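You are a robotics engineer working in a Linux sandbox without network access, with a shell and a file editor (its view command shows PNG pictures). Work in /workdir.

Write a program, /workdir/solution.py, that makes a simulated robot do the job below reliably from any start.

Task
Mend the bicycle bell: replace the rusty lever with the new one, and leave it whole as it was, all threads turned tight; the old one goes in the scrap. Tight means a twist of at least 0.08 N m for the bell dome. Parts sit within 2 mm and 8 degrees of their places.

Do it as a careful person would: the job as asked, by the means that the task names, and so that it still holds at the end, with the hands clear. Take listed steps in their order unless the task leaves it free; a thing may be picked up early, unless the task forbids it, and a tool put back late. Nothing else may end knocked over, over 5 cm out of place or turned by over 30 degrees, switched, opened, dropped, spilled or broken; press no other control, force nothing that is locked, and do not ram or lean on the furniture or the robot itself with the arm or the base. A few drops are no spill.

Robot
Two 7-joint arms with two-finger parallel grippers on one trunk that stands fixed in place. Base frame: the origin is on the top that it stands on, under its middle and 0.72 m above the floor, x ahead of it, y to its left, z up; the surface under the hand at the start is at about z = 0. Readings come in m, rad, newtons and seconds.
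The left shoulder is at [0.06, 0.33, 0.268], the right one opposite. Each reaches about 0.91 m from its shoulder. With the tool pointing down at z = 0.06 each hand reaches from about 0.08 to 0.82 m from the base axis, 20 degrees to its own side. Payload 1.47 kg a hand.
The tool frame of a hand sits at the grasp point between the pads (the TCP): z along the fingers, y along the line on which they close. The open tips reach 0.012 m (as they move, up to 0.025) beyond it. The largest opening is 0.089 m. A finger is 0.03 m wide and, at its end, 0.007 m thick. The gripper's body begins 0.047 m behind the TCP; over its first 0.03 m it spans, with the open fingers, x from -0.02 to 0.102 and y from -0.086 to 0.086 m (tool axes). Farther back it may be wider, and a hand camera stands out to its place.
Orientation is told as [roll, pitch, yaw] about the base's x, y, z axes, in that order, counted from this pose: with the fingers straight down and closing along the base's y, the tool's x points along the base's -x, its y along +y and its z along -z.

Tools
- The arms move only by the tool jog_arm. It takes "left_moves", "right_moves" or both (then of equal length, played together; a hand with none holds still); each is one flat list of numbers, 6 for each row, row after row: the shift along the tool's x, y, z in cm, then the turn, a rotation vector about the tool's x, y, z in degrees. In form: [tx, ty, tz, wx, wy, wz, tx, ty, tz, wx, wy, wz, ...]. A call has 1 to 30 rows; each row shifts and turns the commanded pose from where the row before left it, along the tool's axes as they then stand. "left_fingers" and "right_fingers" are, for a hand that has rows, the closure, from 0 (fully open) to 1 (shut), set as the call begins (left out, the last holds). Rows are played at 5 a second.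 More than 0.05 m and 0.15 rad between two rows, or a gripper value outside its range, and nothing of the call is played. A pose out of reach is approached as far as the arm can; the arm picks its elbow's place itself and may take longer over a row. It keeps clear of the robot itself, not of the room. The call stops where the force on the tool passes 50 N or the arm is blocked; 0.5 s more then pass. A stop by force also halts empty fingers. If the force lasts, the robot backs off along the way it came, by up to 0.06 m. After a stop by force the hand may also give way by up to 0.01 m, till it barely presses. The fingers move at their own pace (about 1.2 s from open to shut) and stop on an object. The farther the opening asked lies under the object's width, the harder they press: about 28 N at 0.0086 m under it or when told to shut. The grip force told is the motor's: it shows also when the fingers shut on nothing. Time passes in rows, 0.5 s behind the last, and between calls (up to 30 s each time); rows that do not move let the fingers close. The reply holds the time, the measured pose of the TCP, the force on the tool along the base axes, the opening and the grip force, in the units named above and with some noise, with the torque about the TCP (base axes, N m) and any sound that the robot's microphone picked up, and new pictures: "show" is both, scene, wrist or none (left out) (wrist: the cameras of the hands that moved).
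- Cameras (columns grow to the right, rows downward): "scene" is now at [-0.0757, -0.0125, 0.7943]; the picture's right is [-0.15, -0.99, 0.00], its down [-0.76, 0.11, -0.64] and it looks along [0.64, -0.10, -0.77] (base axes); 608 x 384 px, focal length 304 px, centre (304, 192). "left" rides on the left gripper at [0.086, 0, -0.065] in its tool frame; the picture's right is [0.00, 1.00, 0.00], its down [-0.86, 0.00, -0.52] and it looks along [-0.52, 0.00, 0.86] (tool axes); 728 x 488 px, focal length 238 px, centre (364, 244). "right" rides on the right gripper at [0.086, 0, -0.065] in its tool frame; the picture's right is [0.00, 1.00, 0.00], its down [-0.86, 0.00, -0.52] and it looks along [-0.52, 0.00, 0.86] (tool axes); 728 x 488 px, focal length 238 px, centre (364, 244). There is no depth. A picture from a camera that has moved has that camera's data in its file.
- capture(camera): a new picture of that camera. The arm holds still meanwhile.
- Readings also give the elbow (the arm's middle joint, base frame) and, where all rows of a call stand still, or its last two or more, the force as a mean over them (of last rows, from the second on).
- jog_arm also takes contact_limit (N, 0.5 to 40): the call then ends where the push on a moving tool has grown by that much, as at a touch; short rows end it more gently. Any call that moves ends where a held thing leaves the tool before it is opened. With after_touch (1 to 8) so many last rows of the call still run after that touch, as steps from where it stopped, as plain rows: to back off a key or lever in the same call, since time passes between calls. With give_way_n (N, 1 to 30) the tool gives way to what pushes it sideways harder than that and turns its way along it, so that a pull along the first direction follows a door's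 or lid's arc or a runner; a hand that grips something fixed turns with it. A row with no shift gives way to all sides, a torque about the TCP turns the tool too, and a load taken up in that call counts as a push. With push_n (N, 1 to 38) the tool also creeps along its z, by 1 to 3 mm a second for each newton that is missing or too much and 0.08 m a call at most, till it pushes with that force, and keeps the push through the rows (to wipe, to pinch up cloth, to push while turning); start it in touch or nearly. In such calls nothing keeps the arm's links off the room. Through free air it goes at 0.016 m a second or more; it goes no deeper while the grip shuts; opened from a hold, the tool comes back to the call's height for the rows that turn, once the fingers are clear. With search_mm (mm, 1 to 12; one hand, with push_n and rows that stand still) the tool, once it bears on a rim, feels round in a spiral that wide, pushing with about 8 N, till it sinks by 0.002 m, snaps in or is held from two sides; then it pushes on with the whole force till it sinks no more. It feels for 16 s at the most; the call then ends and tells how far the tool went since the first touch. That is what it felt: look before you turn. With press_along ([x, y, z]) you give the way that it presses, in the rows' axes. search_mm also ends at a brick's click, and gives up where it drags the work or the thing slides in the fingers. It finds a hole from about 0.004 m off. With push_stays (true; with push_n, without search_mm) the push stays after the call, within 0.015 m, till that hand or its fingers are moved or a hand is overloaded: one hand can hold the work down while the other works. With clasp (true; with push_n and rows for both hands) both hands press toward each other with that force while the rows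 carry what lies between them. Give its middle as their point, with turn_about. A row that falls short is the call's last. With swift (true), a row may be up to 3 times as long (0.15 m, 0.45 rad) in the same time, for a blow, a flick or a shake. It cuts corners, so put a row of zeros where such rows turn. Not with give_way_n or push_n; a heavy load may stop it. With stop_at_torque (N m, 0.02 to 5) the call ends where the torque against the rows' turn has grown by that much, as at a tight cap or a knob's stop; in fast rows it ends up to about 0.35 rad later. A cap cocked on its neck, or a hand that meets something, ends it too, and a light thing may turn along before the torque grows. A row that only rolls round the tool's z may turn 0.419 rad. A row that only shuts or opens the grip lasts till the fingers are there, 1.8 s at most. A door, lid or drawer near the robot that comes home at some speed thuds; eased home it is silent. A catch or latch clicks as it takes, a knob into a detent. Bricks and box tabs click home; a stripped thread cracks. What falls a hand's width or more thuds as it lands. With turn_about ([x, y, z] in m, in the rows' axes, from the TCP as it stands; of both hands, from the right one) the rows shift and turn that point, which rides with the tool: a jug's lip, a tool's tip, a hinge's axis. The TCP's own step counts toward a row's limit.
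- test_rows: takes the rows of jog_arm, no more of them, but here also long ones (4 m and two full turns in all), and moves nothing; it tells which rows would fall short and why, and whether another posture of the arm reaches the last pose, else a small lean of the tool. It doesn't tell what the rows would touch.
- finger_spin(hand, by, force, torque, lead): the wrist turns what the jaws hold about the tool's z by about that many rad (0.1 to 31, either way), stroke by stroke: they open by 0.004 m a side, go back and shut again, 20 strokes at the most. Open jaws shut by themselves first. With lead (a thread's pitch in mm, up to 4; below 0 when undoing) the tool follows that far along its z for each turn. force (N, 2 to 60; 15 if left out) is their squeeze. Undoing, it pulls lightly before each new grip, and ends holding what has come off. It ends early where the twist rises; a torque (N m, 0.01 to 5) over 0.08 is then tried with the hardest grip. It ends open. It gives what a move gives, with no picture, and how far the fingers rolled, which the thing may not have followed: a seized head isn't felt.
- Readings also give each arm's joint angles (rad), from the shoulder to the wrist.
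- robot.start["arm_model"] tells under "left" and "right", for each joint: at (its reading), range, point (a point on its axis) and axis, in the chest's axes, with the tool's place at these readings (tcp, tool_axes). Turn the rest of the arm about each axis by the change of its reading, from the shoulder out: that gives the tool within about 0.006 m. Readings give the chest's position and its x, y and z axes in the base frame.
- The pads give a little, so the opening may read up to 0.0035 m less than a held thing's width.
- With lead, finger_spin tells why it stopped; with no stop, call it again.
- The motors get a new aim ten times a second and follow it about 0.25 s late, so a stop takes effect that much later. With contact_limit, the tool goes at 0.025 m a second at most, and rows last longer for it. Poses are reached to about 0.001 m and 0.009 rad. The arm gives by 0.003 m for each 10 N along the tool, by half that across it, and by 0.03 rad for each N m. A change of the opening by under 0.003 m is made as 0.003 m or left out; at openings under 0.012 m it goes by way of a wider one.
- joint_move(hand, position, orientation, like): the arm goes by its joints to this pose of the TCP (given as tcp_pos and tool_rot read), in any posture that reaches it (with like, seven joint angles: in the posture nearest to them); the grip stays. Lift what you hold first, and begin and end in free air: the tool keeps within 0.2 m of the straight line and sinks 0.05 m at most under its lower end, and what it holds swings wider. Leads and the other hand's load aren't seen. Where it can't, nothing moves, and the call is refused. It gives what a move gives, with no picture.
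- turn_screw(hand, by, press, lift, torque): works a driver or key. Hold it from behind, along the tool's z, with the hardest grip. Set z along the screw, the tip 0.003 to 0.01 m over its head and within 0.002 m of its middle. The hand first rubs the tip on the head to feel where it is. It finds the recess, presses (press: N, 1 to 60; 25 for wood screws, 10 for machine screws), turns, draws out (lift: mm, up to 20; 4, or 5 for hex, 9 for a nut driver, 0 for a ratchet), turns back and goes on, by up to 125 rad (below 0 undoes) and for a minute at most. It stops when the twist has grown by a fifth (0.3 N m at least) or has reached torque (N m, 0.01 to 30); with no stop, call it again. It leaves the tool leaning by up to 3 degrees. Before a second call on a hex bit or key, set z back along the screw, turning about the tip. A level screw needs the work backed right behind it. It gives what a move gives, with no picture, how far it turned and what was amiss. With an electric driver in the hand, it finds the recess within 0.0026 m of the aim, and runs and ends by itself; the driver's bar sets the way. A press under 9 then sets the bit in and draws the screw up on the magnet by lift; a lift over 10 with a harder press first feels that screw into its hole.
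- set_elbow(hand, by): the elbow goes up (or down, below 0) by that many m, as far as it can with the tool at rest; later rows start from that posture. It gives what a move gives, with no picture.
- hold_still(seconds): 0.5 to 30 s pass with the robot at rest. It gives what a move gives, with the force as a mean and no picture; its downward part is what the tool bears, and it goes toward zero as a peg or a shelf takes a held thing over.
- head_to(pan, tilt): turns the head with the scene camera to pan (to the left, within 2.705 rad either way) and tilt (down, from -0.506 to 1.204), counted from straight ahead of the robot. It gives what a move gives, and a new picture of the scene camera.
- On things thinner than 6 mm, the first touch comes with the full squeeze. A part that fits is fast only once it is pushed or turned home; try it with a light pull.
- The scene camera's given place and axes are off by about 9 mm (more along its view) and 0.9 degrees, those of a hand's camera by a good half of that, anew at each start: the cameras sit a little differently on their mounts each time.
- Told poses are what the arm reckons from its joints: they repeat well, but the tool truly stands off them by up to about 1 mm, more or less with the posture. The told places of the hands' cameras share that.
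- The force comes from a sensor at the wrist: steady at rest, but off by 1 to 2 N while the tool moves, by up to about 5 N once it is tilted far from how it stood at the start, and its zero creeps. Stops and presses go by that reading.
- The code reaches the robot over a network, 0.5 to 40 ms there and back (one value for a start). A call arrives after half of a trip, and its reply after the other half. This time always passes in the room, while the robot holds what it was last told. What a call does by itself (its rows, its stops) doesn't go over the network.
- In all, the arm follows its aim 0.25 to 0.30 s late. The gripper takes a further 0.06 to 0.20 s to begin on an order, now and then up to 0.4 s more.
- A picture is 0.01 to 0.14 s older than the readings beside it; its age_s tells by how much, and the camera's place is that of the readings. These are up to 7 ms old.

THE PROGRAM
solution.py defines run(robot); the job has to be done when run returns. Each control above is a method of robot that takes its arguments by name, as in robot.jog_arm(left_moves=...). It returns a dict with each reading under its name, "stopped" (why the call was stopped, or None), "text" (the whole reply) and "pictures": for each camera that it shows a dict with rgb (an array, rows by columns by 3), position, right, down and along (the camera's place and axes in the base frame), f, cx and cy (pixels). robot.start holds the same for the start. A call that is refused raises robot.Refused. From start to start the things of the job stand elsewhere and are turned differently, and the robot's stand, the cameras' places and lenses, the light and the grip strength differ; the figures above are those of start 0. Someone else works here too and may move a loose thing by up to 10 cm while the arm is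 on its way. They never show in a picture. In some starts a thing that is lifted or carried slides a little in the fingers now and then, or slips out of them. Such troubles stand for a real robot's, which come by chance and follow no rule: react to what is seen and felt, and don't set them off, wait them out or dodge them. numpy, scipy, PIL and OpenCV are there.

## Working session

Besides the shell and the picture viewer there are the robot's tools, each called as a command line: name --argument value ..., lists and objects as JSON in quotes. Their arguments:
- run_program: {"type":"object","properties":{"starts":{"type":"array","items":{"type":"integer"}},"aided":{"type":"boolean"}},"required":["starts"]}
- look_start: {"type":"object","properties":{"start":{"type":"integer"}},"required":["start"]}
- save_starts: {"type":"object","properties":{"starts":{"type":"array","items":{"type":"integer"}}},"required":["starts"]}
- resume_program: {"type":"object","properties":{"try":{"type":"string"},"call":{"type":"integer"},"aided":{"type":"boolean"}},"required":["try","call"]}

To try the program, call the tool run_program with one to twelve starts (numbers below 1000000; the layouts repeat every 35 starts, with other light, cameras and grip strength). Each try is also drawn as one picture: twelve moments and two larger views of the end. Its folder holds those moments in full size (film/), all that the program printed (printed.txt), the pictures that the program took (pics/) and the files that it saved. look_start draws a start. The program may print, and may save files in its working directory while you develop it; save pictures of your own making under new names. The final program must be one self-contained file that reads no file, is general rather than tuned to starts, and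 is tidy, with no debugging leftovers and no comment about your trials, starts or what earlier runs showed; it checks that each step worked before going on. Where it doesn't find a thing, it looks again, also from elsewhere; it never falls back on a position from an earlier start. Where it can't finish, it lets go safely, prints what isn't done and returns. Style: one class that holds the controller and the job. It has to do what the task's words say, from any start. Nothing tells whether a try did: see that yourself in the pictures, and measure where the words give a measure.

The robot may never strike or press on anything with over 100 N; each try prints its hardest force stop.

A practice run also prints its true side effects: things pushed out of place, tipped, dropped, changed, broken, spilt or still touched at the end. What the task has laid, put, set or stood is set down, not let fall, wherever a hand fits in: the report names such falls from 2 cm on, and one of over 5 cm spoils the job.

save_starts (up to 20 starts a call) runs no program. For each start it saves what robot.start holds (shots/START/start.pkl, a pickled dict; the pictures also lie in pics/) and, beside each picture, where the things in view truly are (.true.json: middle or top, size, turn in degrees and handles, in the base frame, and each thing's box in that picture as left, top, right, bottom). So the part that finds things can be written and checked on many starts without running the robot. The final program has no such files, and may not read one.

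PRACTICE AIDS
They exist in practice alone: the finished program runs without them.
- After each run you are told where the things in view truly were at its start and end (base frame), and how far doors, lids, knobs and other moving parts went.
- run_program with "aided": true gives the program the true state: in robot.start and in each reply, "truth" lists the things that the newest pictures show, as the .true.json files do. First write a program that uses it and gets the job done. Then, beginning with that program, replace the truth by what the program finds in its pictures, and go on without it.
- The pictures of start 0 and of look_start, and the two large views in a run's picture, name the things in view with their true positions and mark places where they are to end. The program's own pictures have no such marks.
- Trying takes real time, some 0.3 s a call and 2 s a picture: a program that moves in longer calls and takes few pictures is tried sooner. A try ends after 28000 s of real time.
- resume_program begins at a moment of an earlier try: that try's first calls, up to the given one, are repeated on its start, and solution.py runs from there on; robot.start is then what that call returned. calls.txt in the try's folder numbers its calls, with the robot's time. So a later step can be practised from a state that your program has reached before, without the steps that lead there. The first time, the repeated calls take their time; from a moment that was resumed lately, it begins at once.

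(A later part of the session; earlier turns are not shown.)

```bash
cd /workdir; wc -l src/*.py; cat src/d_job.py | sed -n 1,470p
```

```text
  227 src/a_geometry.py
  280 src/b_vision.py
  310 src/c_robot.py
  890 src/d_job.py
 1707 total


# ---------------------------------------------------------------- the robot at work

class BellMender:
    """The controller and the job. A step that does not work raises RuntimeError."""

    def __init__(self, robot):
        self.robot = robot
        self.state = robot.start
        self.hand = self.main_hand = "right"
        chest = pose(self.state["chest position"], np.array(self.state["chest axes"]).T)
        self.model = self.state["arm_model"]
        self.shoulders = {hand: apply(chest, self.model[hand]["point"][1]) for hand in HANDS}
        self.mounts = {}                            # the pose of each hand's camera in its tool
        self.places = {}                            # the poses of the things that lie about or sit in the bell
        self.lost = {}                              # the last poses of the things that have to be looked for
        self.seats = {}                             # where the parts belong
        self.seated = set()                         # the parts that are on their pins
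        self.load = self.held = self.grip = None    # the part in the hand, its pose in the tool, and the grip
        self.misses = []                            # tool poses at which a grip failed
        self.bare = np.zeros(CELLS.shape[:2], bool)
        self.table_edges = np.zeros((1, 3))
        self.level = 0.0

    # ------------------------------------------------------------ readings

    def tool(self):
        rotation = Rotation.from_euler("xyz", self.state[f"{self.hand}_tool_rot"]).as_matrix()
        return pose(self.state[f"{self.hand}_tcp_pos"], rotation) @ DOWN

    def width(self):
        return self.state[f"{self.hand}_grip_width"]

    def torque(self):
        return self.state[f"{self.hand}_ft_torque"][2]

    def polar(self, tool):
        return to_polar(self.shoulders[self.hand], tool)

    def look(self):
        """A new picture of the working hand's camera."""
        picture, tool = self.robot.capture(camera=self.hand)["pictures"][self.hand], self.tool()
        fingers = [solid("black", corners) for corners in [*finger_corners(self.width(), slack=1.0), PALM]]
        mount = self.mounts.setdefault(self.hand, inverse(tool) @ camera_of(picture))
        return view_of(picture, tool, mount, [(fingers, tool)])

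    def bodies(self, without=None):
        return [(SHAPES[name], place) for name, place in self.places.items() if name != without]

    def carried(self):
        return SHAPES[self.load], self.tool() @ self.held

    def holds(self, grip):
        return grip.least < self.width() < grip.width + 3 * MM

    def note(self, reply):
        """Takes over the readings after a move, and notices if the load is gone."""
        self.state = reply
        if self.load and ("left the tool" in (reply["stopped"] or "") or self.width() < self.grip.shut + 2 * MM):
            name, self.load = self.load, None
            self.lost[name] = self.tool() @ self.held
            raise RuntimeError(f"the {name} slipped out of the fingers")

    # ------------------------------------------------------------ moving

    def rows(self, poses):
        """The steps that lead from where the tool is through the poses."""
        return [difference(a, b) for a, b in zip([self.tool(), *poses], poses)]

    def moves(self, rows):
        return {f"{self.hand}_moves": (np.array(rows) * np.repeat([100, 1 / DEG], 3)).ravel().tolist()}

    def jog(self, rows, opening=None, **options):
        """Plays rows of steps. Tells whether the robot stopped on the way."""
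        if opening is not None:
            options[f"{self.hand}_fingers"] = float(np.clip(1 - opening / WIDEST, 0, 1))
        for first in range(0, len(rows), 30):
            self.note(self.robot.jog_arm(**self.moves(rows[first:first + 30]), **options))
            if self.state["stopped"]:
                return True
        return False

    def stay(self, rows=1, **options):
        return self.jog(np.zeros((rows, 6)), **options)

    def slide(self, target, step=0.02, **options):
        return self.jog(self.rows(line(self.tool(), target, step)), **options)

    def rise(self, height, step=0.02, **options):
        return self.slide(shift(z=height) @ self.tool(), step, **options)

    def spin(self, angle, step=22.5 * DEG, **options):
        """Sets the fingers, then turns the upright tool about its axis, anticlockwise seen from above."""
        count = int(np.ceil(abs(angle) / step - 0.05))
        return self.jog([np.zeros(6)] + [np.eye(6)[5] * -angle / max(count, 1)] * count, **options)

    def touch_down(self, target, early, late):
        """Goes straight down to a pose, the last of the way by feel. Tells how far over it the tool met something."""
        if not self.slide(shift(z=early) @ target, 5 * MM, contact_limit=4):
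            self.slide(shift(z=-late) @ target, 1 * MM, contact_limit=2)
        return self.tool()[2, 3] - target[2, 3]

    def follow(self, path, opening):
        """Travels along a path. The elbow swings out as the hand turns, so it is raised again on the way."""
        for leg in np.array_split(path, len(path) // 16 + 1):
            if self.jog(self.rows(leg), opening) or np.linalg.norm(self.tool()[:3, 3] - leg[-1][:3, 3]) > 0.01:
                raise RuntimeError("the hand did not get to where it was sent")
            arm = arm_points(self.shoulders[self.hand], self.tool())
            if arm is not None and arm[7, 2] - self.state[f"{self.hand}_elbow"][2] > 0.015:
                self.note(self.robot.set_elbow(hand=self.hand, by=0.3))

    def over_table(self, points):
        return (points[..., :2] @ self.table_edges[:, :2].T + self.table_edges[:, 2] <= 0).all()

    def clear(self, poses, opening, near=False, without=None):
        """Whether the arm reaches all the poses while it, the hand and its load keep off the table and the things.

        With near, they may come close. A leaning hand has to stay over the table: what is beside that is not known.
        """
        shoulder, hand = self.shoulders[self.hand], hand_points(opening)
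        arms = [arm_points(shoulder, tool) for tool in poses]
        if any(arm is None for arm in arms) or any(wrist_stretched(shoulder, tool) for tool in poses):
            return False
        if self.load:
            hand = np.concatenate([hand, apply(self.held, corners_of(SHAPES[self.load]))])
        points, arms = np.concatenate([apply(tool, hand) for tool in poses]), np.concatenate(arms)
        if points[:, 2].min() < self.level or arms[:, 2].min() < self.level + 0.05:
            return False
        if any(tilt_of(tool @ DOWN) > 20 * DEG for tool in poses):
            if not all(self.over_table(body[body[:, 2] < 0.2]) for body in (points, arms)):
                return False
        for name, place in self.places.items():
            solids = SHAPES[name] + (GUARD if name == "stand" and not near else [])
            room = 2 * MM if near else ROOM.get(name, 4 * MM)
            if name != without and (gap(points, solids, place, room) < room or gap(arms, solids, place) < ARM_ROOM):
                return False
        return True

    def route(self, target, opening, onward):
        """A free way to a pose (to some height, round the shoulder, and on to it) that the arm can go on from."""
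        start, end = self.polar(self.tool()), self.polar(target)
        low, high = sorted((start[2], end[2]))
        heights = [high, *np.arange(high + 0.03, HIGH + 0.05, 0.04), *np.arange(low, high, 0.05)[::-1]]
        for bow, height in product((0.0, 0.1), heights):
            across = [from_polar(self.shoulders[self.hand], *place) for place in sweep(start, end, height, bow)]
            away, onto = line(self.tool(), across[0], 0.03), across[1:] + line(across[-1], target, 0.03)
            if self.clear(onto if height >= start[2] else away + onto, opening):
                path = away + onto
                probe = path[::len(path) // 24 + 1] + [target, *onward]
                verdict = self.robot.test_rows(**self.moves(self.rows(probe)))["text"]
                return path if "every row is in reach" in verdict else None
        return None

    def go(self, target, opening=None, goal=None, without=None):
        """Travels to a pose, if there is a way there and from there straight on to the goal. Tells whether it went.

        The thing named by without does not count as in the way to the goal.
        """
        width = self.width() if opening is None else opening
        onward = [] if goal is None else line(target, shift(z=2.5 * MM) @ goal, 0.01)
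        if not (15 * DEG < self.polar(target)[3] < 345 * DEG and self.clear([target], width)
                and (not onward or self.clear(onward, width, True, without))):
            return False
        if abs(width - self.width()) > 0.01:
            self.stay(opening=opening)              # the test of reach goes by the fingers as they stand
        path = self.route(target, width, onward[-1:])
        if path:
            self.follow(path, opening)
        return bool(path)

    def swing(self, radius, azimuth, twist, height=HIGH + 0.03):
        """Goes by the joints, high over everything, to a posture with the elbow up."""
        target = from_polar(self.shoulders[self.hand], radius, azimuth, height, twist)
        if np.abs(difference(self.tool(), target)).max() < 0.02:
            return
        sign = np.sign(self.model[self.hand]["axis"][0][2])
        move = dict(hand=self.hand, position=target[:3, 3].tolist(), orientation=[0, 0, float(wrap(azimuth + twist))],
                    like=[float(sign * azimuth), -0.4, 0.0, 1.9, 0.0, 1.5, float(sign * (np.pi - twist))])
        self.rise(max(HIGH + 0.03 - self.tool()[2, 3], 0), 0.03)
        try:
            self.note(self.robot.joint_move(**move))
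        except self.robot.Refused:
            self.slide(pose(target[:3, 3], self.tool()[:3, :3]), 0.03)
            self.note(self.robot.joint_move(**move))

    def stand_aside(self, hand):
        self.hand = hand
        self.swing(0.26, np.sign(self.shoulders[hand][1]) * 65 * DEG, np.pi, 0.45)

    def use(self, hand):
        """Takes the other arm out of the way and brings this one over the bell."""
        self.stand_aside(HANDS[hand == "left"])
        self.hand = hand
        radius, azimuth = self.polar(self.places["stand"])[:2]
        self.swing(np.clip(radius, 0.25, 0.52), azimuth, 45 * DEG)

    # ------------------------------------------------------------ finding the bell

    def lookouts(self, place, height, twist):
        """Tool poses from which to look at a place: over it, or else from higher up and nearer to the bell."""
        toward = (self.places["stand"] - place)[:3, 3] / max(distance(self.places["stand"], place), 0.15)
        for back, up in [(0, 0), (0, 0.06), (0.06, 0.06), (0.12, 0.08)] if height < HIGH else [(0, 0)]:
            radius, azimuth = self.polar(pose(back * toward) @ place)[:2]
            radius = np.clip(radius, 0.22, 0.78 if height < 0.12 else 0.67 if height < HIGH else 0.52)
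            aside = 0.06 / radius * np.sign(np.pi - twist) * (height >= HIGH)
            lean = outward(np.interp(radius, [0.67, 0.78], [0, 27]) * DEG, twist)
            yield from_polar(self.shoulders[self.hand], radius, azimuth + aside, self.level + height + up, twist, *lean)

    def look_round(self, place, height):
        """Pictures from over a place, with the hand turned all ways; from high up, also from both sides of it."""
        twists = np.array([45, 135, 225, 315])[::1 if self.polar(self.tool())[3] < np.pi else -1] * DEG
        return [self.look() for twist in twists
                if any(self.go(target, WIDEST) for target in self.lookouts(place, height, twist))]

    def look_with_head(self):
        """Pictures of the whole table, with both arms out of the way."""
        for hand in HANDS:
            self.stand_aside(hand)
        return [view_of(self.robot.head_to(pan=pan, tilt=0.95)["pictures"]["scene"]) for pan in (0.0, -0.8, 0.8)]

    def spot_bell(self, views):
        """The score and the pose of what looks most like the bell on its stand."""
        poses = stances(SHAPES["bell"], UP, self.level, 10)
        found = [pair for view in views for pair in sightings(view, SHAPES["bell"], poses, [], np.zeros(2), 1.0)]
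        return max(found, key=lambda pair: pair[0], default=(0.0, None))

    def find_bell(self):
        """Finds the bell and brings the nearer hand over it. Returns that hand's pictures of all around."""
        score, place = self.spot_bell(view_of(picture) for picture in self.robot.start["pictures"].values())
        for _ in range(3):
            if score < 0.3:
                score, place = self.spot_bell(self.look_with_head())
            if place is None:
                continue
            self.places["stand"] = place
            self.main_hand = min(HANDS, key=lambda hand: distance(pose(self.shoulders[hand]), place))
            self.use(self.main_hand)
            views = self.look_round(place, HIGH)
            score, place = self.spot_bell(views)
            if score < 0.45:
                score = 0.0
            elif distance(place, self.places["stand"]) < 0.06:
                self.places["stand"] = place
                return views
        raise RuntimeError("the bell was not found")

    def calibrate(self, views, spread, guesses=None):
        """Fits the stand's pose and the mount of the hand's camera to pictures of the bell from several sides."""
        shape = SHAPES["bell" if "dome" in self.seated else "stand"]
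        others = [(SHAPES[name], self.places[name]) for name in self.seated - {"dome"}]
        if guesses:
            guesses = [fit([view], shape, guess, (10, 10, 5, 1, 1, 6), others, (10, 6, 3, 2))[0]
                       for view, guess in zip(views, guesses)]
        place, share, mount = fit(views, shape, self.places["stand"], spread, others, (10, 6, 3, 2, 2),
                                  mount=self.mounts.get(self.hand), guesses=guesses)
        if share < 0.6:
            raise RuntimeError("the stand does not look as it should")
        self.mounts[self.hand] = mount
        return place

    def set_stand(self, place):
        self.places["stand"], self.level = place, place[2, 3]
        self.seats = {name: place @ part.seat for name, part in PARTS.items()}
        self.places.update({name: self.seats[name] for name in self.seated})

    def feel_dome(self):
        """How much higher than expected the dome's top is, by a touch of the shut fingers."""
        top = self.seats["dome"] @ shift(z=DOME_TOP - CAP[2, 3] + tip_reach(0))
        for spin in spins("dome"):
            target = top @ spin @ DOWN
            if self.go(shift(z=0.02) @ target, 0.0):
                height = self.touch_down(target, 6 * MM, 6 * MM)
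                touched = self.state["stopped"]
                self.rise(0.02)
                if touched and abs(height) < 6 * MM:
                    return height
                break
        raise RuntimeError("the dome was not felt where it was seen")

    def survey(self, *names):
        """Measures the bell, and finds the free table, the leaflet and the named things."""
        self.places, self.lost, self.seated, self.level = {}, {}, set(PARTS) - {"new lever"}, 0.0
        views = self.find_bell()
        self.set_stand(self.places["stand"])
        guesses = [self.spot_bell([view]) for view in views]
        guesses = [place if score > 0.4 else self.places["stand"] for score, place in guesses]
        self.set_stand(self.calibrate(views, (10, 10, 1, 0, 0, 6), guesses))
        cells = np.dstack([CELLS, np.full(CELLS.shape[:2], self.level)])
        bare = np.any([shows(view, "table", cells) for view in views], 0)
        shoulders = [shoulder[:2] for shoulder in self.shoulders.values()]
        self.bare, self.table_edges = table_top(bare, self.places["stand"], shoulders)
        leaflet = find_leaflet(views, bare, self.places["stand"])
        if leaflet is not None:
            self.places["leaflet"] = leaflet
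        views += self.look_round(self.places["stand"], 0.145)
        self.set_stand(self.calibrate(views, (3, 3, 1, 0, 0, 2)))
        self.set_stand(shift(z=self.feel_dome()) @ self.places["stand"])
        self.set_stand(self.calibrate(views, (3, 3, 0, 0, 0, 2)))
        for name in names:
            self.locate(name, views)

    # ------------------------------------------------------------ finding loose things

    def clues(self, name, views, rests, step):
        """What looks like a thing lying on the table: (score, pose, picture), the likeliest first."""
        solids, others, near = SHAPES[name], self.bodies(name), self.places["stand"][:2, 3]
        found = [(score, place, view) for view, up in product(views, rests)
                 for score, place in sightings(view, solids, stances(solids, up, self.level, step), others, near, 0.7)
                 if self.over_table(place[:3, 3])]
        return sorted(found, key=lambda clue: -clue[0])

    def locate(self, name, views):
        """Notes where the pictures show a thing standing upright; if they do not, it counts as lost."""
        fits = [fit([view], SHAPES[name], place, (6, 6, 0, 0, 0, 10), self.bodies(name))
                for score, place, view in self.clues(name, views, [UP], 10)[:3] if score > 0.3]
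        place, share, _ = max(fits, key=lambda result: result[1], default=(None, 0.0, None))
        if share > 0.5:
            self.places[name] = place
        else:
            self.lost[name] = self.places["stand"]

    def lose(self, name):
        """Notes that a thing has to be looked for."""
        if name in self.places:
            self.lost[name] = self.places.pop(name)
        self.seated.discard(name)

    def confirm(self, name):
        """Checks by a picture that a thing is where it is thought to be, and measures it there. If not, it is lost."""
        last = self.places[name]
        flat_disc = name in PARTS and not PARTS[name].period and abs(last[2, 2]) > 0.97
        spread = (*((0.4, 0.4, 1.5) if name in self.seated else (6, 6, 0)), 0, 0, 0 if flat_disc else 10)
        view, others = self.look(), self.bodies(name) + ([self.carried()] if self.load else [])
        place, share, _ = max((fit([view], SHAPES[name], last, spread, others, reaches, pose(last[:3, 3]))
                               for reaches in ((5, 3, 2, 2), (12, 8, 5, 3, 2))), key=lambda result: result[1])
        moved = np.linalg.norm(place[:3, 3] - last[:3, 3])
        flipped = name == "gear" and self.stands(name) and gear_is_reversed([view], place)
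        if flipped or not (share > 0.4 and moved < 2 * MM or share > 0.6 and name not in self.seated):
            self.lose(name)
            return False
        self.places[name] = pose(last[:3, 3], place[:3, :3]) if name in self.seated else place
        return True

    def inspect(self, name, near):
        """Looks closely at a place from all sides. If a lost thing lies there, notes how, and tells so."""
        ledges = [("tray", 0.08, TRAY_FLOOR), ("stand", 0.09, 5.8 * MM), ("stand", 0.05, POST[2, 3])]
        heights = [0.0] + [height for thing, radius, height in ledges
                           if thing in self.places and distance(self.places[thing], near) < radius]
        views, seat = self.look_round(near, heights[-1] + 0.08), self.seats.get(name)
        vacant = name in PARTS and all(PARTS[other] is not PARTS[name] for other in self.seated)
        guesses = [seat] if vacant and distance(seat, near) < 0.06 else []
        if guesses and name == "dome":
            guesses += [self.places["stand"] @ spin @ HUNG for spin in spins(name)]
        score, place = recognise(views, SHAPES[name], RESTS[name], self.level + np.array(heights), self.bodies(),
                                 near[:2, 3], guesses)
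        if place is None:
            return False
        on_pin = bool(guesses) and distance(place, seat) < 2.5 * MM and tilt_of(place) < 8 * DEG
        on_pin = on_pin and -2 * MM < place[2, 3] - seat[2, 3] < PARTS[name].pin
        if score < (0.4 if on_pin or name == "tray" else 0.6 if len(views) > 1 else 0.8):
            return False
        if on_pin:
            raised = place[2, 3] - seat[2, 3]
            place = shift(z=raised * (raised > 2 * MM)) @ seat @ turn(z=difference(seat, place)[5])
            self.seated.add(name)
        elif name == "gear" and gear_is_reversed(views, place):
            place = place @ at(z=12.1) @ DOWN
        last = self.lost.pop(name)
        self.places[name] = turned_like(name, place, seat if on_pin else last) if name in PARTS else place
        return True

    def suspects(self, name):
        """Places at which a lost thing may lie, as seen from over its last place and then from all round the bell."""
        stand, last = self.places["stand"], self.lost[name]
        if last[2, 3] < self.level + 0.04:
            yield last
        elif distance(last, stand) < 0.03:
            yield stand
        stations = [(stand, HIGH)] + [(stand @ at(yaw=yaw) @ shift(0.2), HIGH) for yaw in (270, 180, 90, 0)]
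        for place, height in [(last, 0.19), *stations]:
            for score, guess, _ in self.clues(name, self.look_round(place, height), RESTS[name], 30)[:12]:
                if score > 0.3:
                    yield middle_of(SHAPES[name], guess)
            yield from (last, stand)

    def search(self, name):
        """Inspects the places at which a lost thing may lie. Tells whether it is found."""
        tried = []
        for place in self.suspects(name):
            if all(distance(place, other) > 0.03 for other in tried):
                if self.inspect(name, place):
                    return True
                tried.append(place)
        return False

    def call_other_hand(self):
        """Brings the other hand over the bell in place of the main one, and measures how its camera sits."""
        self.use(HANDS[self.main_hand == "left"])
        self.calibrate(self.look_round(self.places["stand"], HIGH), (0.5, 0.5, 0.5, 0, 0, 0))

    def find_lost(self):
        for name in list(self.lost):
            if not self.search(name):
                self.call_other_hand()
                if not self.search(name):
                    raise RuntimeError(f"the {name} was not found")
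                self.use(self.main_hand)

    def stands(self, name):
        """Whether a part is known to stand upright on the table."""
        place = self.places.get(name)
        return place is not None and tilt_of(place) < 8 * DEG and place[2, 3] < self.level + 3 * MM

    def in_tray(self, name):
        middle = inverse(self.places["tray"]) @ middle_of(SHAPES[name], self.places[name])
        return np.abs(middle[:2, 3]).max() < 50 * MM and middle[2, 3] < 24 * MM

    # ------------------------------------------------------------ what the hand holds

    def has_slid(self, view):
        """Whether a picture shows the load turned or shifted between the fingers. If so, notes how it sits now."""
        solids, last = self.carried()
        pinch = self.tool() @ shift(z=tip_reach(self.grip.width) - 4 * MM)
        place, share = last, 0.0
        for pitch, drop in ((0, 0), (0, 4), (-7, 2), (7, 2), (-15, 3), (15, 3), (-24, 5), (24, 5)):
            guess = pinch @ shift(z=drop * MM) @ turn(y=pitch * DEG) @ inverse(pinch) @ last
            other, better, _ = fit([view], solids, guess, (1, 1, 2, 1, 8, 1), self.bodies(), axes=pinch)
            if better > share + 0.1:
                place, share = other, better
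        change = difference(pinch, place @ inverse(last) @ pinch)
        limit = (9 if self.load == "gear" else 3.5) * DEG
        if share < 0.45 or (abs(change[4]) < limit and abs(change[2]) < 2 * MM):
            return False
        self.held = inverse(self.tool()) @ place
        return True

    def measure_load(self, view):
        """Finds exactly how the load sits in the fingers. The hand can make up for a small part's slight lean."""
        if self.has_slid(view) and (self.load == "dome" or tilt_of(DOWN @ self.held) > 10 * DEG):
            raise RuntimeError(f"the {self.load} has slid in the fingers")
        solids, last = self.carried()
        spread = (3, 1, 0.3, 0.5, 4 if self.load == "striker" else 1, 1)
        fits = [fit([view], solids, last @ at(x), spread, self.bodies()) for x in (0, -3, 3)]
        place, share, _ = max(fits, key=lambda result: result[1])
        if share < 0.4:
            raise RuntimeError(f"the {self.load} does not sit in the fingers as it should")
        self.held = inverse(self.tool()) @ place

    def measure_seat(self, name, view):
        """The seat of a part as this very picture shows it."""
        others = [(RACK, self.places["stand"]), *self.bodies("stand"), self.carried()]
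        place, share, _ = fit([view], BASE, self.places["stand"], (0.3, 0.3, 0, 0, 0, 0.1), others, (3, 2, 2))
        return place @ PARTS[name].seat if share > 0.5 else self.seats[name]

    # ------------------------------------------------------------ taking

    def good_grips(self, name):
        """The grips with which the main hand can work at a part's seat."""
        shoulder, spare = self.shoulders[self.main_hand], 20 * DEG + STROKE * (name == "dome")
        targets = [(grip, self.seats[name] @ grip.tool) for grip in fitting_grips(name)]
        grips = [grip for grip, target in targets if arm_points(shoulder, target) is not None
                 and spare < to_polar(shoulder, target)[3] < 2 * np.pi - spare]
        if not grips:
            raise RuntimeError(f"the seat of the {name} is out of reach")
        return grips

    def has_missed(self, target):
        ways = [difference(target, miss) for miss in self.misses]
        return any(np.linalg.norm(way[:3]) < 3 * MM and np.linalg.norm(way[3:]) < 10 * DEG for way in ways)
```

```bash
cd /workdir; sed -n 470,900p src/d_job.py
```

```text
        return any(np.linalg.norm(way[:3]) < 3 * MM and np.linalg.norm(way[3:]) < 10 * DEG for way in ways)

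    def close_on(self, name, grip):
        """Moves in over a part and grips it."""
        target = self.places[name] @ grip.tool
        self.slide(target @ shift(z=-0.03), opening=grip.opening)
        if not self.slide(target, 5 * MM, contact_limit=4) or difference(self.tool(), target)[2] < 1.5 * MM:
            self.stay(opening=grip.shut)
            if self.holds(grip):
                return
        self.misses.append(target)
        raise RuntimeError(f"the fingers did not get hold of the {name}")

    def take_up(self, name, grip):
        """Notes the gripped part as the load, centred between the fingers."""
        self.load, self.grip = name, grip
        self.held = inverse(self.tool()) @ self.places.pop(name)
        self.held[1, 3] = inverse(grip.tool)[1, 3]
        self.seated.discard(name)

    def pick(self, name, grips, turns=(np.eye(4),)):
        """Picks a loose part up with the first grip that gets at it, turned by one of the turns. Tells if one does."""
        for spin, grip in product(turns, grips):
            target = self.places[name] @ spin @ grip.tool
            if not self.has_missed(target) and self.go(target @ BACK, grip.opening, target, name):
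                self.places[name] = self.places[name] @ spin
                if not self.confirm(name):
                    raise RuntimeError(f"the {name} is not where it was")
                self.close_on(name, grip)
                self.take_up(name, grip)
                self.slide(self.tool() @ BACK)
                return True
        return False

    def reach_seat(self, name):
        """Brings the open fingers over a part in the bell and measures how that is turned. Returns the grip."""
        for grip in sorted(self.good_grips(name), key=lambda grip: self.has_missed(self.places[name] @ grip.tool)):
            if self.go(shift(z=HOVER) @ self.places[name] @ grip.tool, grip.opening):
                if not self.confirm(name):
                    raise RuntimeError(f"the {name} is not seen in the bell")
                return grip
        raise RuntimeError(f"the hand does not get at the {name}")

    def lift_out(self, name):
        grip = self.reach_seat(name)
        self.close_on(name, grip)
        if name == "dome":
            self.unscrew(grip)
        self.take_up(name, grip)
        if self.rise(LIFT, 5 * MM, contact_limit=10):
            raise RuntimeError(f"the {name} does not come off")

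    def drags(self, name):
        """Tool poses that press on a part, each with a shift into the open for which the hand has room."""
        offsets = CELLS - middle_of(SHAPES[name], self.places[name])[:2, 3]
        ring = np.abs(np.linalg.norm(offsets, axis=-1) - 0.05) < CELL / 2
        ways = [shift(*offset) for offset in offsets[ring][np.argsort(-self.room()[ring])[:12:3]]]
        for target in presses(name, self.places[name]):
            if not self.has_missed(target) and self.clear([target], 0.0, True, name):
                free = [way for way in ways if self.clear(line(target, way @ target, 0.01), 0.0, True, name)]
                yield from ((target, way) for way in free[:1])

    def drag(self, name):
        """Presses the shut fingers on a part and draws it a little into the open. Tells whether they get at it."""
        for target, way in self.drags(name):
            if self.go(target @ BACK, 0.0, target, name):
                self.misses.append(target)
                idle = max(self.state[f"{self.hand}_ft_force"][2], 0)      # what a leaning hand reads in free air
                press = {"push_n": idle + 3, "press_along": (-target[2, :3]).tolist()}
                self.slide(shift(z=3 * MM) @ target, 5 * MM, contact_limit=2)
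                self.stay(8, **press)
                self.slide(way @ self.tool(), 3 * MM, **press)
                self.slide(self.tool() @ BACK)
                self.places[name] = way @ self.places[name]
                self.lose(name)
                return True
        return False

    def fetch(self, name):
        """Moves a part that lies awkwardly to a handy spot, and as far upright as one grip allows."""
        grips = list(loose_grips(name, self.places[name]))
        if not (self.pick(name, grips) or self.drag(name)):
            self.call_other_hand()
            if not (self.pick(name, grips) or self.drag(name)):
                raise RuntimeError(f"neither hand gets at the {name}")
        if self.load:
            self.lay_down()
        if self.hand != self.main_hand:
            self.use(self.main_hand)

    def take(self, name):
        """Gets a part into the main hand, with a grip that fits it into the bell."""
        for _ in range(8):
            self.find_lost()
            if name in self.seated:
                self.lift_out(name)
                return
            if tilt_of(self.places[name]) < 8 * DEG:
                if self.pick(name, self.good_grips(name), spins(name)):
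                    return
                self.shun(self.places[name])
            self.fetch(name)
        raise RuntimeError(f"the {name} cannot be got into the hand as is needed")

    # ------------------------------------------------------------ putting down

    def let_go(self, place):
        """Opens the fingers, notes where the load stays, and draws the hand back."""
        name, self.load = self.load, None
        self.places[name] = place
        self.stay(opening=self.grip.opening)
        self.rise(0.01, 5 * MM)
        self.rise(HOVER - 0.01)

    def leave_on(self, level):
        """Lets go of the load where it touches a level. It counts as lost unless it is seen to stand right there."""
        name, place = self.load, self.tool() @ self.held
        upright = tilt_of(place) < 30 * DEG
        self.let_go(shift(*place[:2, 3], level) @ turn(z=yaw_of(place)) if upright else place)
        if not (upright and self.confirm(name) and distance(self.places[name], place) < 5 * MM):
            self.lose(name)

    def resting(self, spot, twist, *lean):
        """The tool pose with this twist and lean that rests the load on a spot."""
        tool, solids = from_polar(self.shoulders[self.hand], *self.polar(spot)[:2], 0, twist, *lean), SHAPES[self.load]
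        lowest = min(bottom_of(solids, tool @ self.held), apply(tool, hand_points(self.grip.width))[:, 2].min())
        return pose(spot[:3, 3] - [*middle_of(solids, tool @ self.held)[:2, 3], lowest]) @ tool

    def twists(self, across=False):
        """Twists of the hand, all round or only those at which it pitches across the arm's plane; the nearest first."""
        now = self.polar(self.tool())[3]
        twists = [90 * DEG, 270 * DEG] if across else (now + np.arange(8) * 45 * DEG) % (2 * np.pi)
        return sorted(twists, key=lambda twist: abs(twist - now))

    def is_cramped(self, spot):
        """Whether the main arm could not work over a spot, for want of reach or of room."""
        arm = arm_points(self.shoulders[self.main_hand], spot @ shift(z=0.02) @ DOWN)
        return arm is None or any(gap(arm, *body) < ARM_ROOM + 2 * MM for body in self.bodies())

    def shun(self, spot):
        self.bare[np.linalg.norm(CELLS - spot[:2, 3], axis=-1) < 0.02] = False

    def room(self):
        """For each cell, how far the bare table goes round it."""
        return cv2.distanceTransform(self.bare.astype(np.uint8), cv2.DIST_L2, 5) * CELL

    def free_spots(self):
        """Places on the bare table with room around them, the handiest first."""
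        spots = CELLS[::2, ::2][self.room()[::2, ::2] > 0.06]
        for name, place in self.places.items():
            spots = spots[np.linalg.norm(spots - place[:2, 3], axis=1) > (0.14 if name == "tray" else 0.085)]
        cost = np.linalg.norm(spots - self.places["stand"][:2, 3], axis=1)
        for hand in HANDS:
            radius = np.linalg.norm(spots - self.shoulders[hand][:2], axis=1)
            cost += 3 * np.abs(radius - np.clip(radius, 0.28, 0.62 if hand in (self.hand, self.main_hand) else None))
        return sorted((shift(*spot, self.level) for spot in spots[np.argsort(cost)[:480:3]]), key=self.is_cramped)[:80]

    def reach_spot(self):
        """Brings the load over a free spot, as upright as may be and handy for the next grip. Returns spot and pose.

        The hand leans far only across the arm's plane, where the wrist has the most room.
        """
        best, good = setting_pitch(self.load, self.held, self.grip.width)[0], self.good_grips(self.load)[0].tool
        for pitch, spot in product((best, 0.8 * best, 0.5 * best, 0.0), self.free_spots()):
            across = abs(pitch) > 20 * DEG or tilt_of(DOWN @ turn(y=pitch) @ self.held) > 20 * DEG
            for twist in self.twists(across):
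                target = self.resting(spot, twist, 0, pitch)
                handy = 40 * DEG < to_polar(self.shoulders[self.main_hand], target @ self.held @ good)[3] < 320 * DEG
                if (handy or across) and self.go(shift(z=LIFT) @ target, goal=target):
                    return spot, target
        raise RuntimeError(f"there is no free spot for the {self.load}")

    def tip_over(self):
        """Presses the rim of the leaning dome on the table and draws it along, which turns it between the fingers."""
        start, back = self.tool(), self.carried()[1][:3, 2] * [-1, -1, 0]
        step = pose(back / np.linalg.norm(back) * 0.01)
        for _ in range(6):
            onward = step @ self.tool()
            if onward[2, 3] > start[2, 3] - 5 * MM and self.clear([shift(z=7 * MM) @ onward], self.width()):
                self.slide(onward, 1 * MM, push_n=9, press_along=(-start[2, :3]).tolist())

    def lay_down(self):
        """Sets the load down on the table."""
        spot, target = self.reach_spot()
        for _ in range(4):
            view = self.look()
            if not self.has_slid(view):
                if not is_littered(view, spot, [self.carried()]):
                    break
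                self.shun(spot)
            spot, target = self.reach_spot()
        self.touch_down(target, 5 * MM, 6 * MM)
        if self.load == "dome" and 35 * DEG < tilt_of(self.carried()[1]) < 85 * DEG:
            self.tip_over()
        self.leave_on(self.level)

    # ------------------------------------------------------------ the thread

    def wind_back(self, grip, angle):
        """Lets go of the dome and turns the hand to the start of a stroke."""
        start = self.seats["dome"] @ turn(z=angle) @ grip.tool
        self.spin(wrap(yaw_of(start) - yaw_of(self.tool())), opening=grip.opening)
        if np.linalg.norm(difference(self.tool(), start)[:3]) > 0.7 * MM:
            self.slide(start)

    def stroke(self, grip, angle, step=22.5 * DEG, **options):
        """Grips the dome and turns it. Tells whether the robot stopped on the way."""
        stopped = self.spin(angle, step, opening=grip.shut, **options)
        if not self.holds(grip):
            raise RuntimeError("the fingers do not hold the dome")
        return stopped

    def unscrew(self, grip):
        """Turns the dome stroke by stroke till a light pull lifts it. If it has caught, it is run in a little first.

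        The strokes are counted, so that it can end turned as it was.
        """
        for count in range(40):
            self.wind_back(grip, -STROKE)
            self.stroke(grip, 2 * STROKE)
            if abs(self.torque()) > CAUGHT:
                self.wind_back(grip, STROKE)
                self.stroke(grip, -STROKE, 7.5 * DEG, stop_at_torque=0.06)
            elif not self.rise(4 * MM, 1.1 * MM, contact_limit=2.5):
                self.places["dome"] = self.tool() @ inverse(grip.tool) @ turn(z=(2 * count + 1) * STROKE + RESERVE)
                return
        raise RuntimeError("the dome does not come off")

    def screw_on(self, grip):
        """Turns the dome down its thread till it is tight."""
        for count in range(30):
            self.wind_back(grip, STROKE)
            press = {} if count else {"push_n": 3}
            if self.stroke(grip, -2 * STROKE, 7.5 * DEG, stop_at_torque=0.06, **press) and self.tighten(grip):
                return
        raise RuntimeError("the dome does not get tight")

    def tighten(self, grip):
        """Turns the dome on in small steps till the torque is well over what is asked. Tells whether it got there."""
        self.wind_back(grip, STROKE)
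        rest = [self.torque()]
        for _ in range(2):
            self.stay()
            rest.append(self.torque())
        torques = [0.0]
        for _ in range(25):
            self.stroke(grip, -2 * DEG, 2 * DEG)
            torques.append(self.torque() - np.mean(rest))
            if np.mean(torques[-2:]) > TIGHT:
                return True
        return False

    # ------------------------------------------------------------ the steps of the job

    def set_aside(self, name):
        """Takes a part out of the bell and stands it on the table."""
        if not self.stands(name):
            self.take(name)
            self.lay_down()
        if not self.stands(name):
            raise RuntimeError(f"the {name} does not stand where it was put")

    def reach_tray(self):
        """Brings the load over the tray, leaning out if that is far. Returns the pose that rests it there."""
        spot = self.places["tray"] @ shift(z=TRAY_FLOOR)
        pitch = setting_pitch(self.load, self.held, self.grip.width)[0]
        for lean, extra, twist in product((0, 15, 25, 35, 45), (pitch, 0.0), self.twists()):
            target = self.resting(spot, twist, *outward(lean * DEG, twist) + [0, extra])
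            if self.go(shift(z=HOVER) @ target, goal=target):
                return target
        raise RuntimeError("the hand does not reach the tray")

    def scrap(self, name):
        """Sets a part down in the tray."""
        if name in self.seated or not self.pick(name, loose_grips(name, self.places[name])):
            if self.in_tray(name):
                return
            self.take(name)
        target, before = self.reach_tray(), self.places["tray"]
        if not self.confirm("tray"):
            raise RuntimeError("the tray is not where it was")
        self.touch_down(pose(self.places["tray"][:3, 3] - before[:3, 3]) @ target, 6 * MM, 6 * MM)
        self.rise(1.5 * MM)
        self.leave_on(self.level + TRAY_FLOOR)
        self.find_lost()
        if not self.in_tray(name):
            raise RuntimeError(f"the {name} is not in the tray")

    def slip_on(self, name, seat):
        """Lowers the load over its pin till it sits."""
        target = seat @ inverse(self.held)
        down = (inverse(target)[:3, :3] @ [0, 0, -1]).tolist()
        self.slide(shift(z=PARTS[name].pin + 5 * MM) @ target, 5 * MM)
        self.slide(shift(z=-1 * MM) @ target, 1 * MM, contact_limit=1.5)
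        for feel, slack in ((False, 1.3 * MM), (False, 2.5 * MM), (True, 1.3 * MM), (False, 2.5 * MM)):
            height = self.tool()[2, 3] - target[2, 3]
            if feel and height > PARTS[name].pin - 3 * MM:
                self.stay(5, push_n=5, search_mm=3, press_along=down)
            else:
                self.stay(min(8 + int(max(height, 0) / 1.3 / MM), 30), push_n=4, give_way_n=1, press_along=down)
            slack = 4 * MM if name == "dome" else slack
            if self.tool()[2, 3] - target[2, 3] > slack and self.has_slid(self.look()):
                target = seat @ inverse(self.held)
            if self.carried()[1][2, 3] - seat[2, 3] < slack:
                if distance(self.carried()[1], seat) < 4 * MM:
                    return
                break
        raise RuntimeError(f"the {name} does not go onto its pin")

    def bring_in(self, name):
        """Takes a part and lowers it into its seat, where it stays in the fingers."""
        self.take(name)
        self.measure_load(self.look())
        if not self.go(shift(z=LIFT) @ self.seats[name] @ inverse(self.held)):
            raise RuntimeError(f"the hand does not get the {name} to the bell")
        view = self.look()
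        self.measure_load(view)
        self.slip_on(name, self.measure_seat(name, view))

    def leave_in_seat(self, name):
        self.seated.add(name)
        self.let_go(self.seats[name])
        if not self.confirm(name):
            raise RuntimeError(f"the {name} is not seen in its seat")

    def install(self, name):
        """Puts a part on its pin, unless it is all the way down on that already."""
        if name not in self.seated or self.places[name][2, 3] > self.seats[name][2, 3] + MM:
            self.bring_in(name)
            self.leave_in_seat(name)

    def straighten(self, name):
        """Checks how a part in the bell is turned, and turns it to its place if it is off."""
        self.install(name)
        for _ in range(3):
            grip = self.reach_seat(name)
            if abs(difference(self.seats[name], self.places[name])[5]) < 3 * DEG:
                return
            self.close_on(name, grip)
            self.take_up(name, grip)
            self.jog(self.rows(line(self.tool(), self.seats[name] @ inverse(self.held), 1 * MM, 0.03)))
            self.leave_in_seat(name)
        raise RuntimeError(f"the {name} does not stay straight")

    def screw_down(self, name):
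        """Checks the works, puts the dome on, turns it tight, and feels that it sits as low as it did at first."""
        self.set_aside(name)
        self.straighten("new lever")
        self.straighten("striker")
        self.bring_in(name)
        self.load, self.places[name] = None, self.seats[name]
        self.seated.add(name)
        self.screw_on(self.grip)
        self.stay(opening=self.grip.opening)
        self.rise(HOVER)
        if self.feel_dome() > 1.3 * MM:
            raise RuntimeError("the dome sits too high")

    # ------------------------------------------------------------ the job, and its mishaps

    def withdraw(self):
        """Draws the hand up out of what it was doing. Tells whether it was held back."""
        if not self.load:
            self.stay(opening=min(self.width() + PLAY, WIDEST))
        height = np.clip(self.level + 0.16 - self.tool()[2, 3], 0, LIFT if self.load else HOVER)
        return self.rise(height, 5 * MM, contact_limit=10)

    def recover(self, name):
        """Empties the hand after a mishap with a part, and stops trusting in where that is."""
        if not self.load:
            self.lose(name)
        if self.withdraw() and self.load:
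            self.let_go(self.tool() @ self.held)
            self.lose(name)
        if self.load:
            self.lay_down()
        if "stand" in self.places:
            self.use(self.main_hand)

    def persist(self, step, *names):
        """Does a step, after each mishap anew. Tells whether it worked in the end."""
        for attempt in range(ATTEMPTS):
            try:
                if attempt:
                    self.recover(names[0])
                if step != self.survey:
                    self.find_lost()
                step(*names)
                return True
            except Exception as mishap:
                print(f"Mishap: {mishap}.")
        return False

    def give_up(self):
        """Sets down what the hand holds, right where it is, and takes the hand away."""
        try:
            if self.load:
                self.touch_down(shift(z=self.level - bottom_of(*self.carried())) @ self.tool(), 6 * MM, 6 * MM)
                self.let_go(self.tool() @ self.held)
            self.withdraw()
        except (RuntimeError, self.robot.Refused) as mishap:
            print(f"Mishap: {mishap}.")

    def mend(self):
        steps = [("find the bell, the {} and the {}", self.survey, "tray", "new lever"),
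                 *(("take the {} off", self.set_aside, name) for name in ("dome", "striker", "gear")),
                 ("put the {} in the scrap", self.scrap, "rusty lever"),
                 *(("fit the {}", self.install, name) for name in ("new lever", "gear", "striker")),
                 ("screw the {} on tight", self.screw_down, "dome"),
                 ("set the {} straight", self.straighten, "new lever")]
        for index, (_, step, *names) in enumerate(steps):
            if not self.persist(step, *names):
                self.give_up()
                print("Not done:", "; ".join(text.format(*names) for text, _, *names in steps[index:]))
                return
        self.rise(0.1)
        print("The bell is mended and the rusty lever is in the scrap.")


def run(robot):
    BellMender(robot).mend()
```

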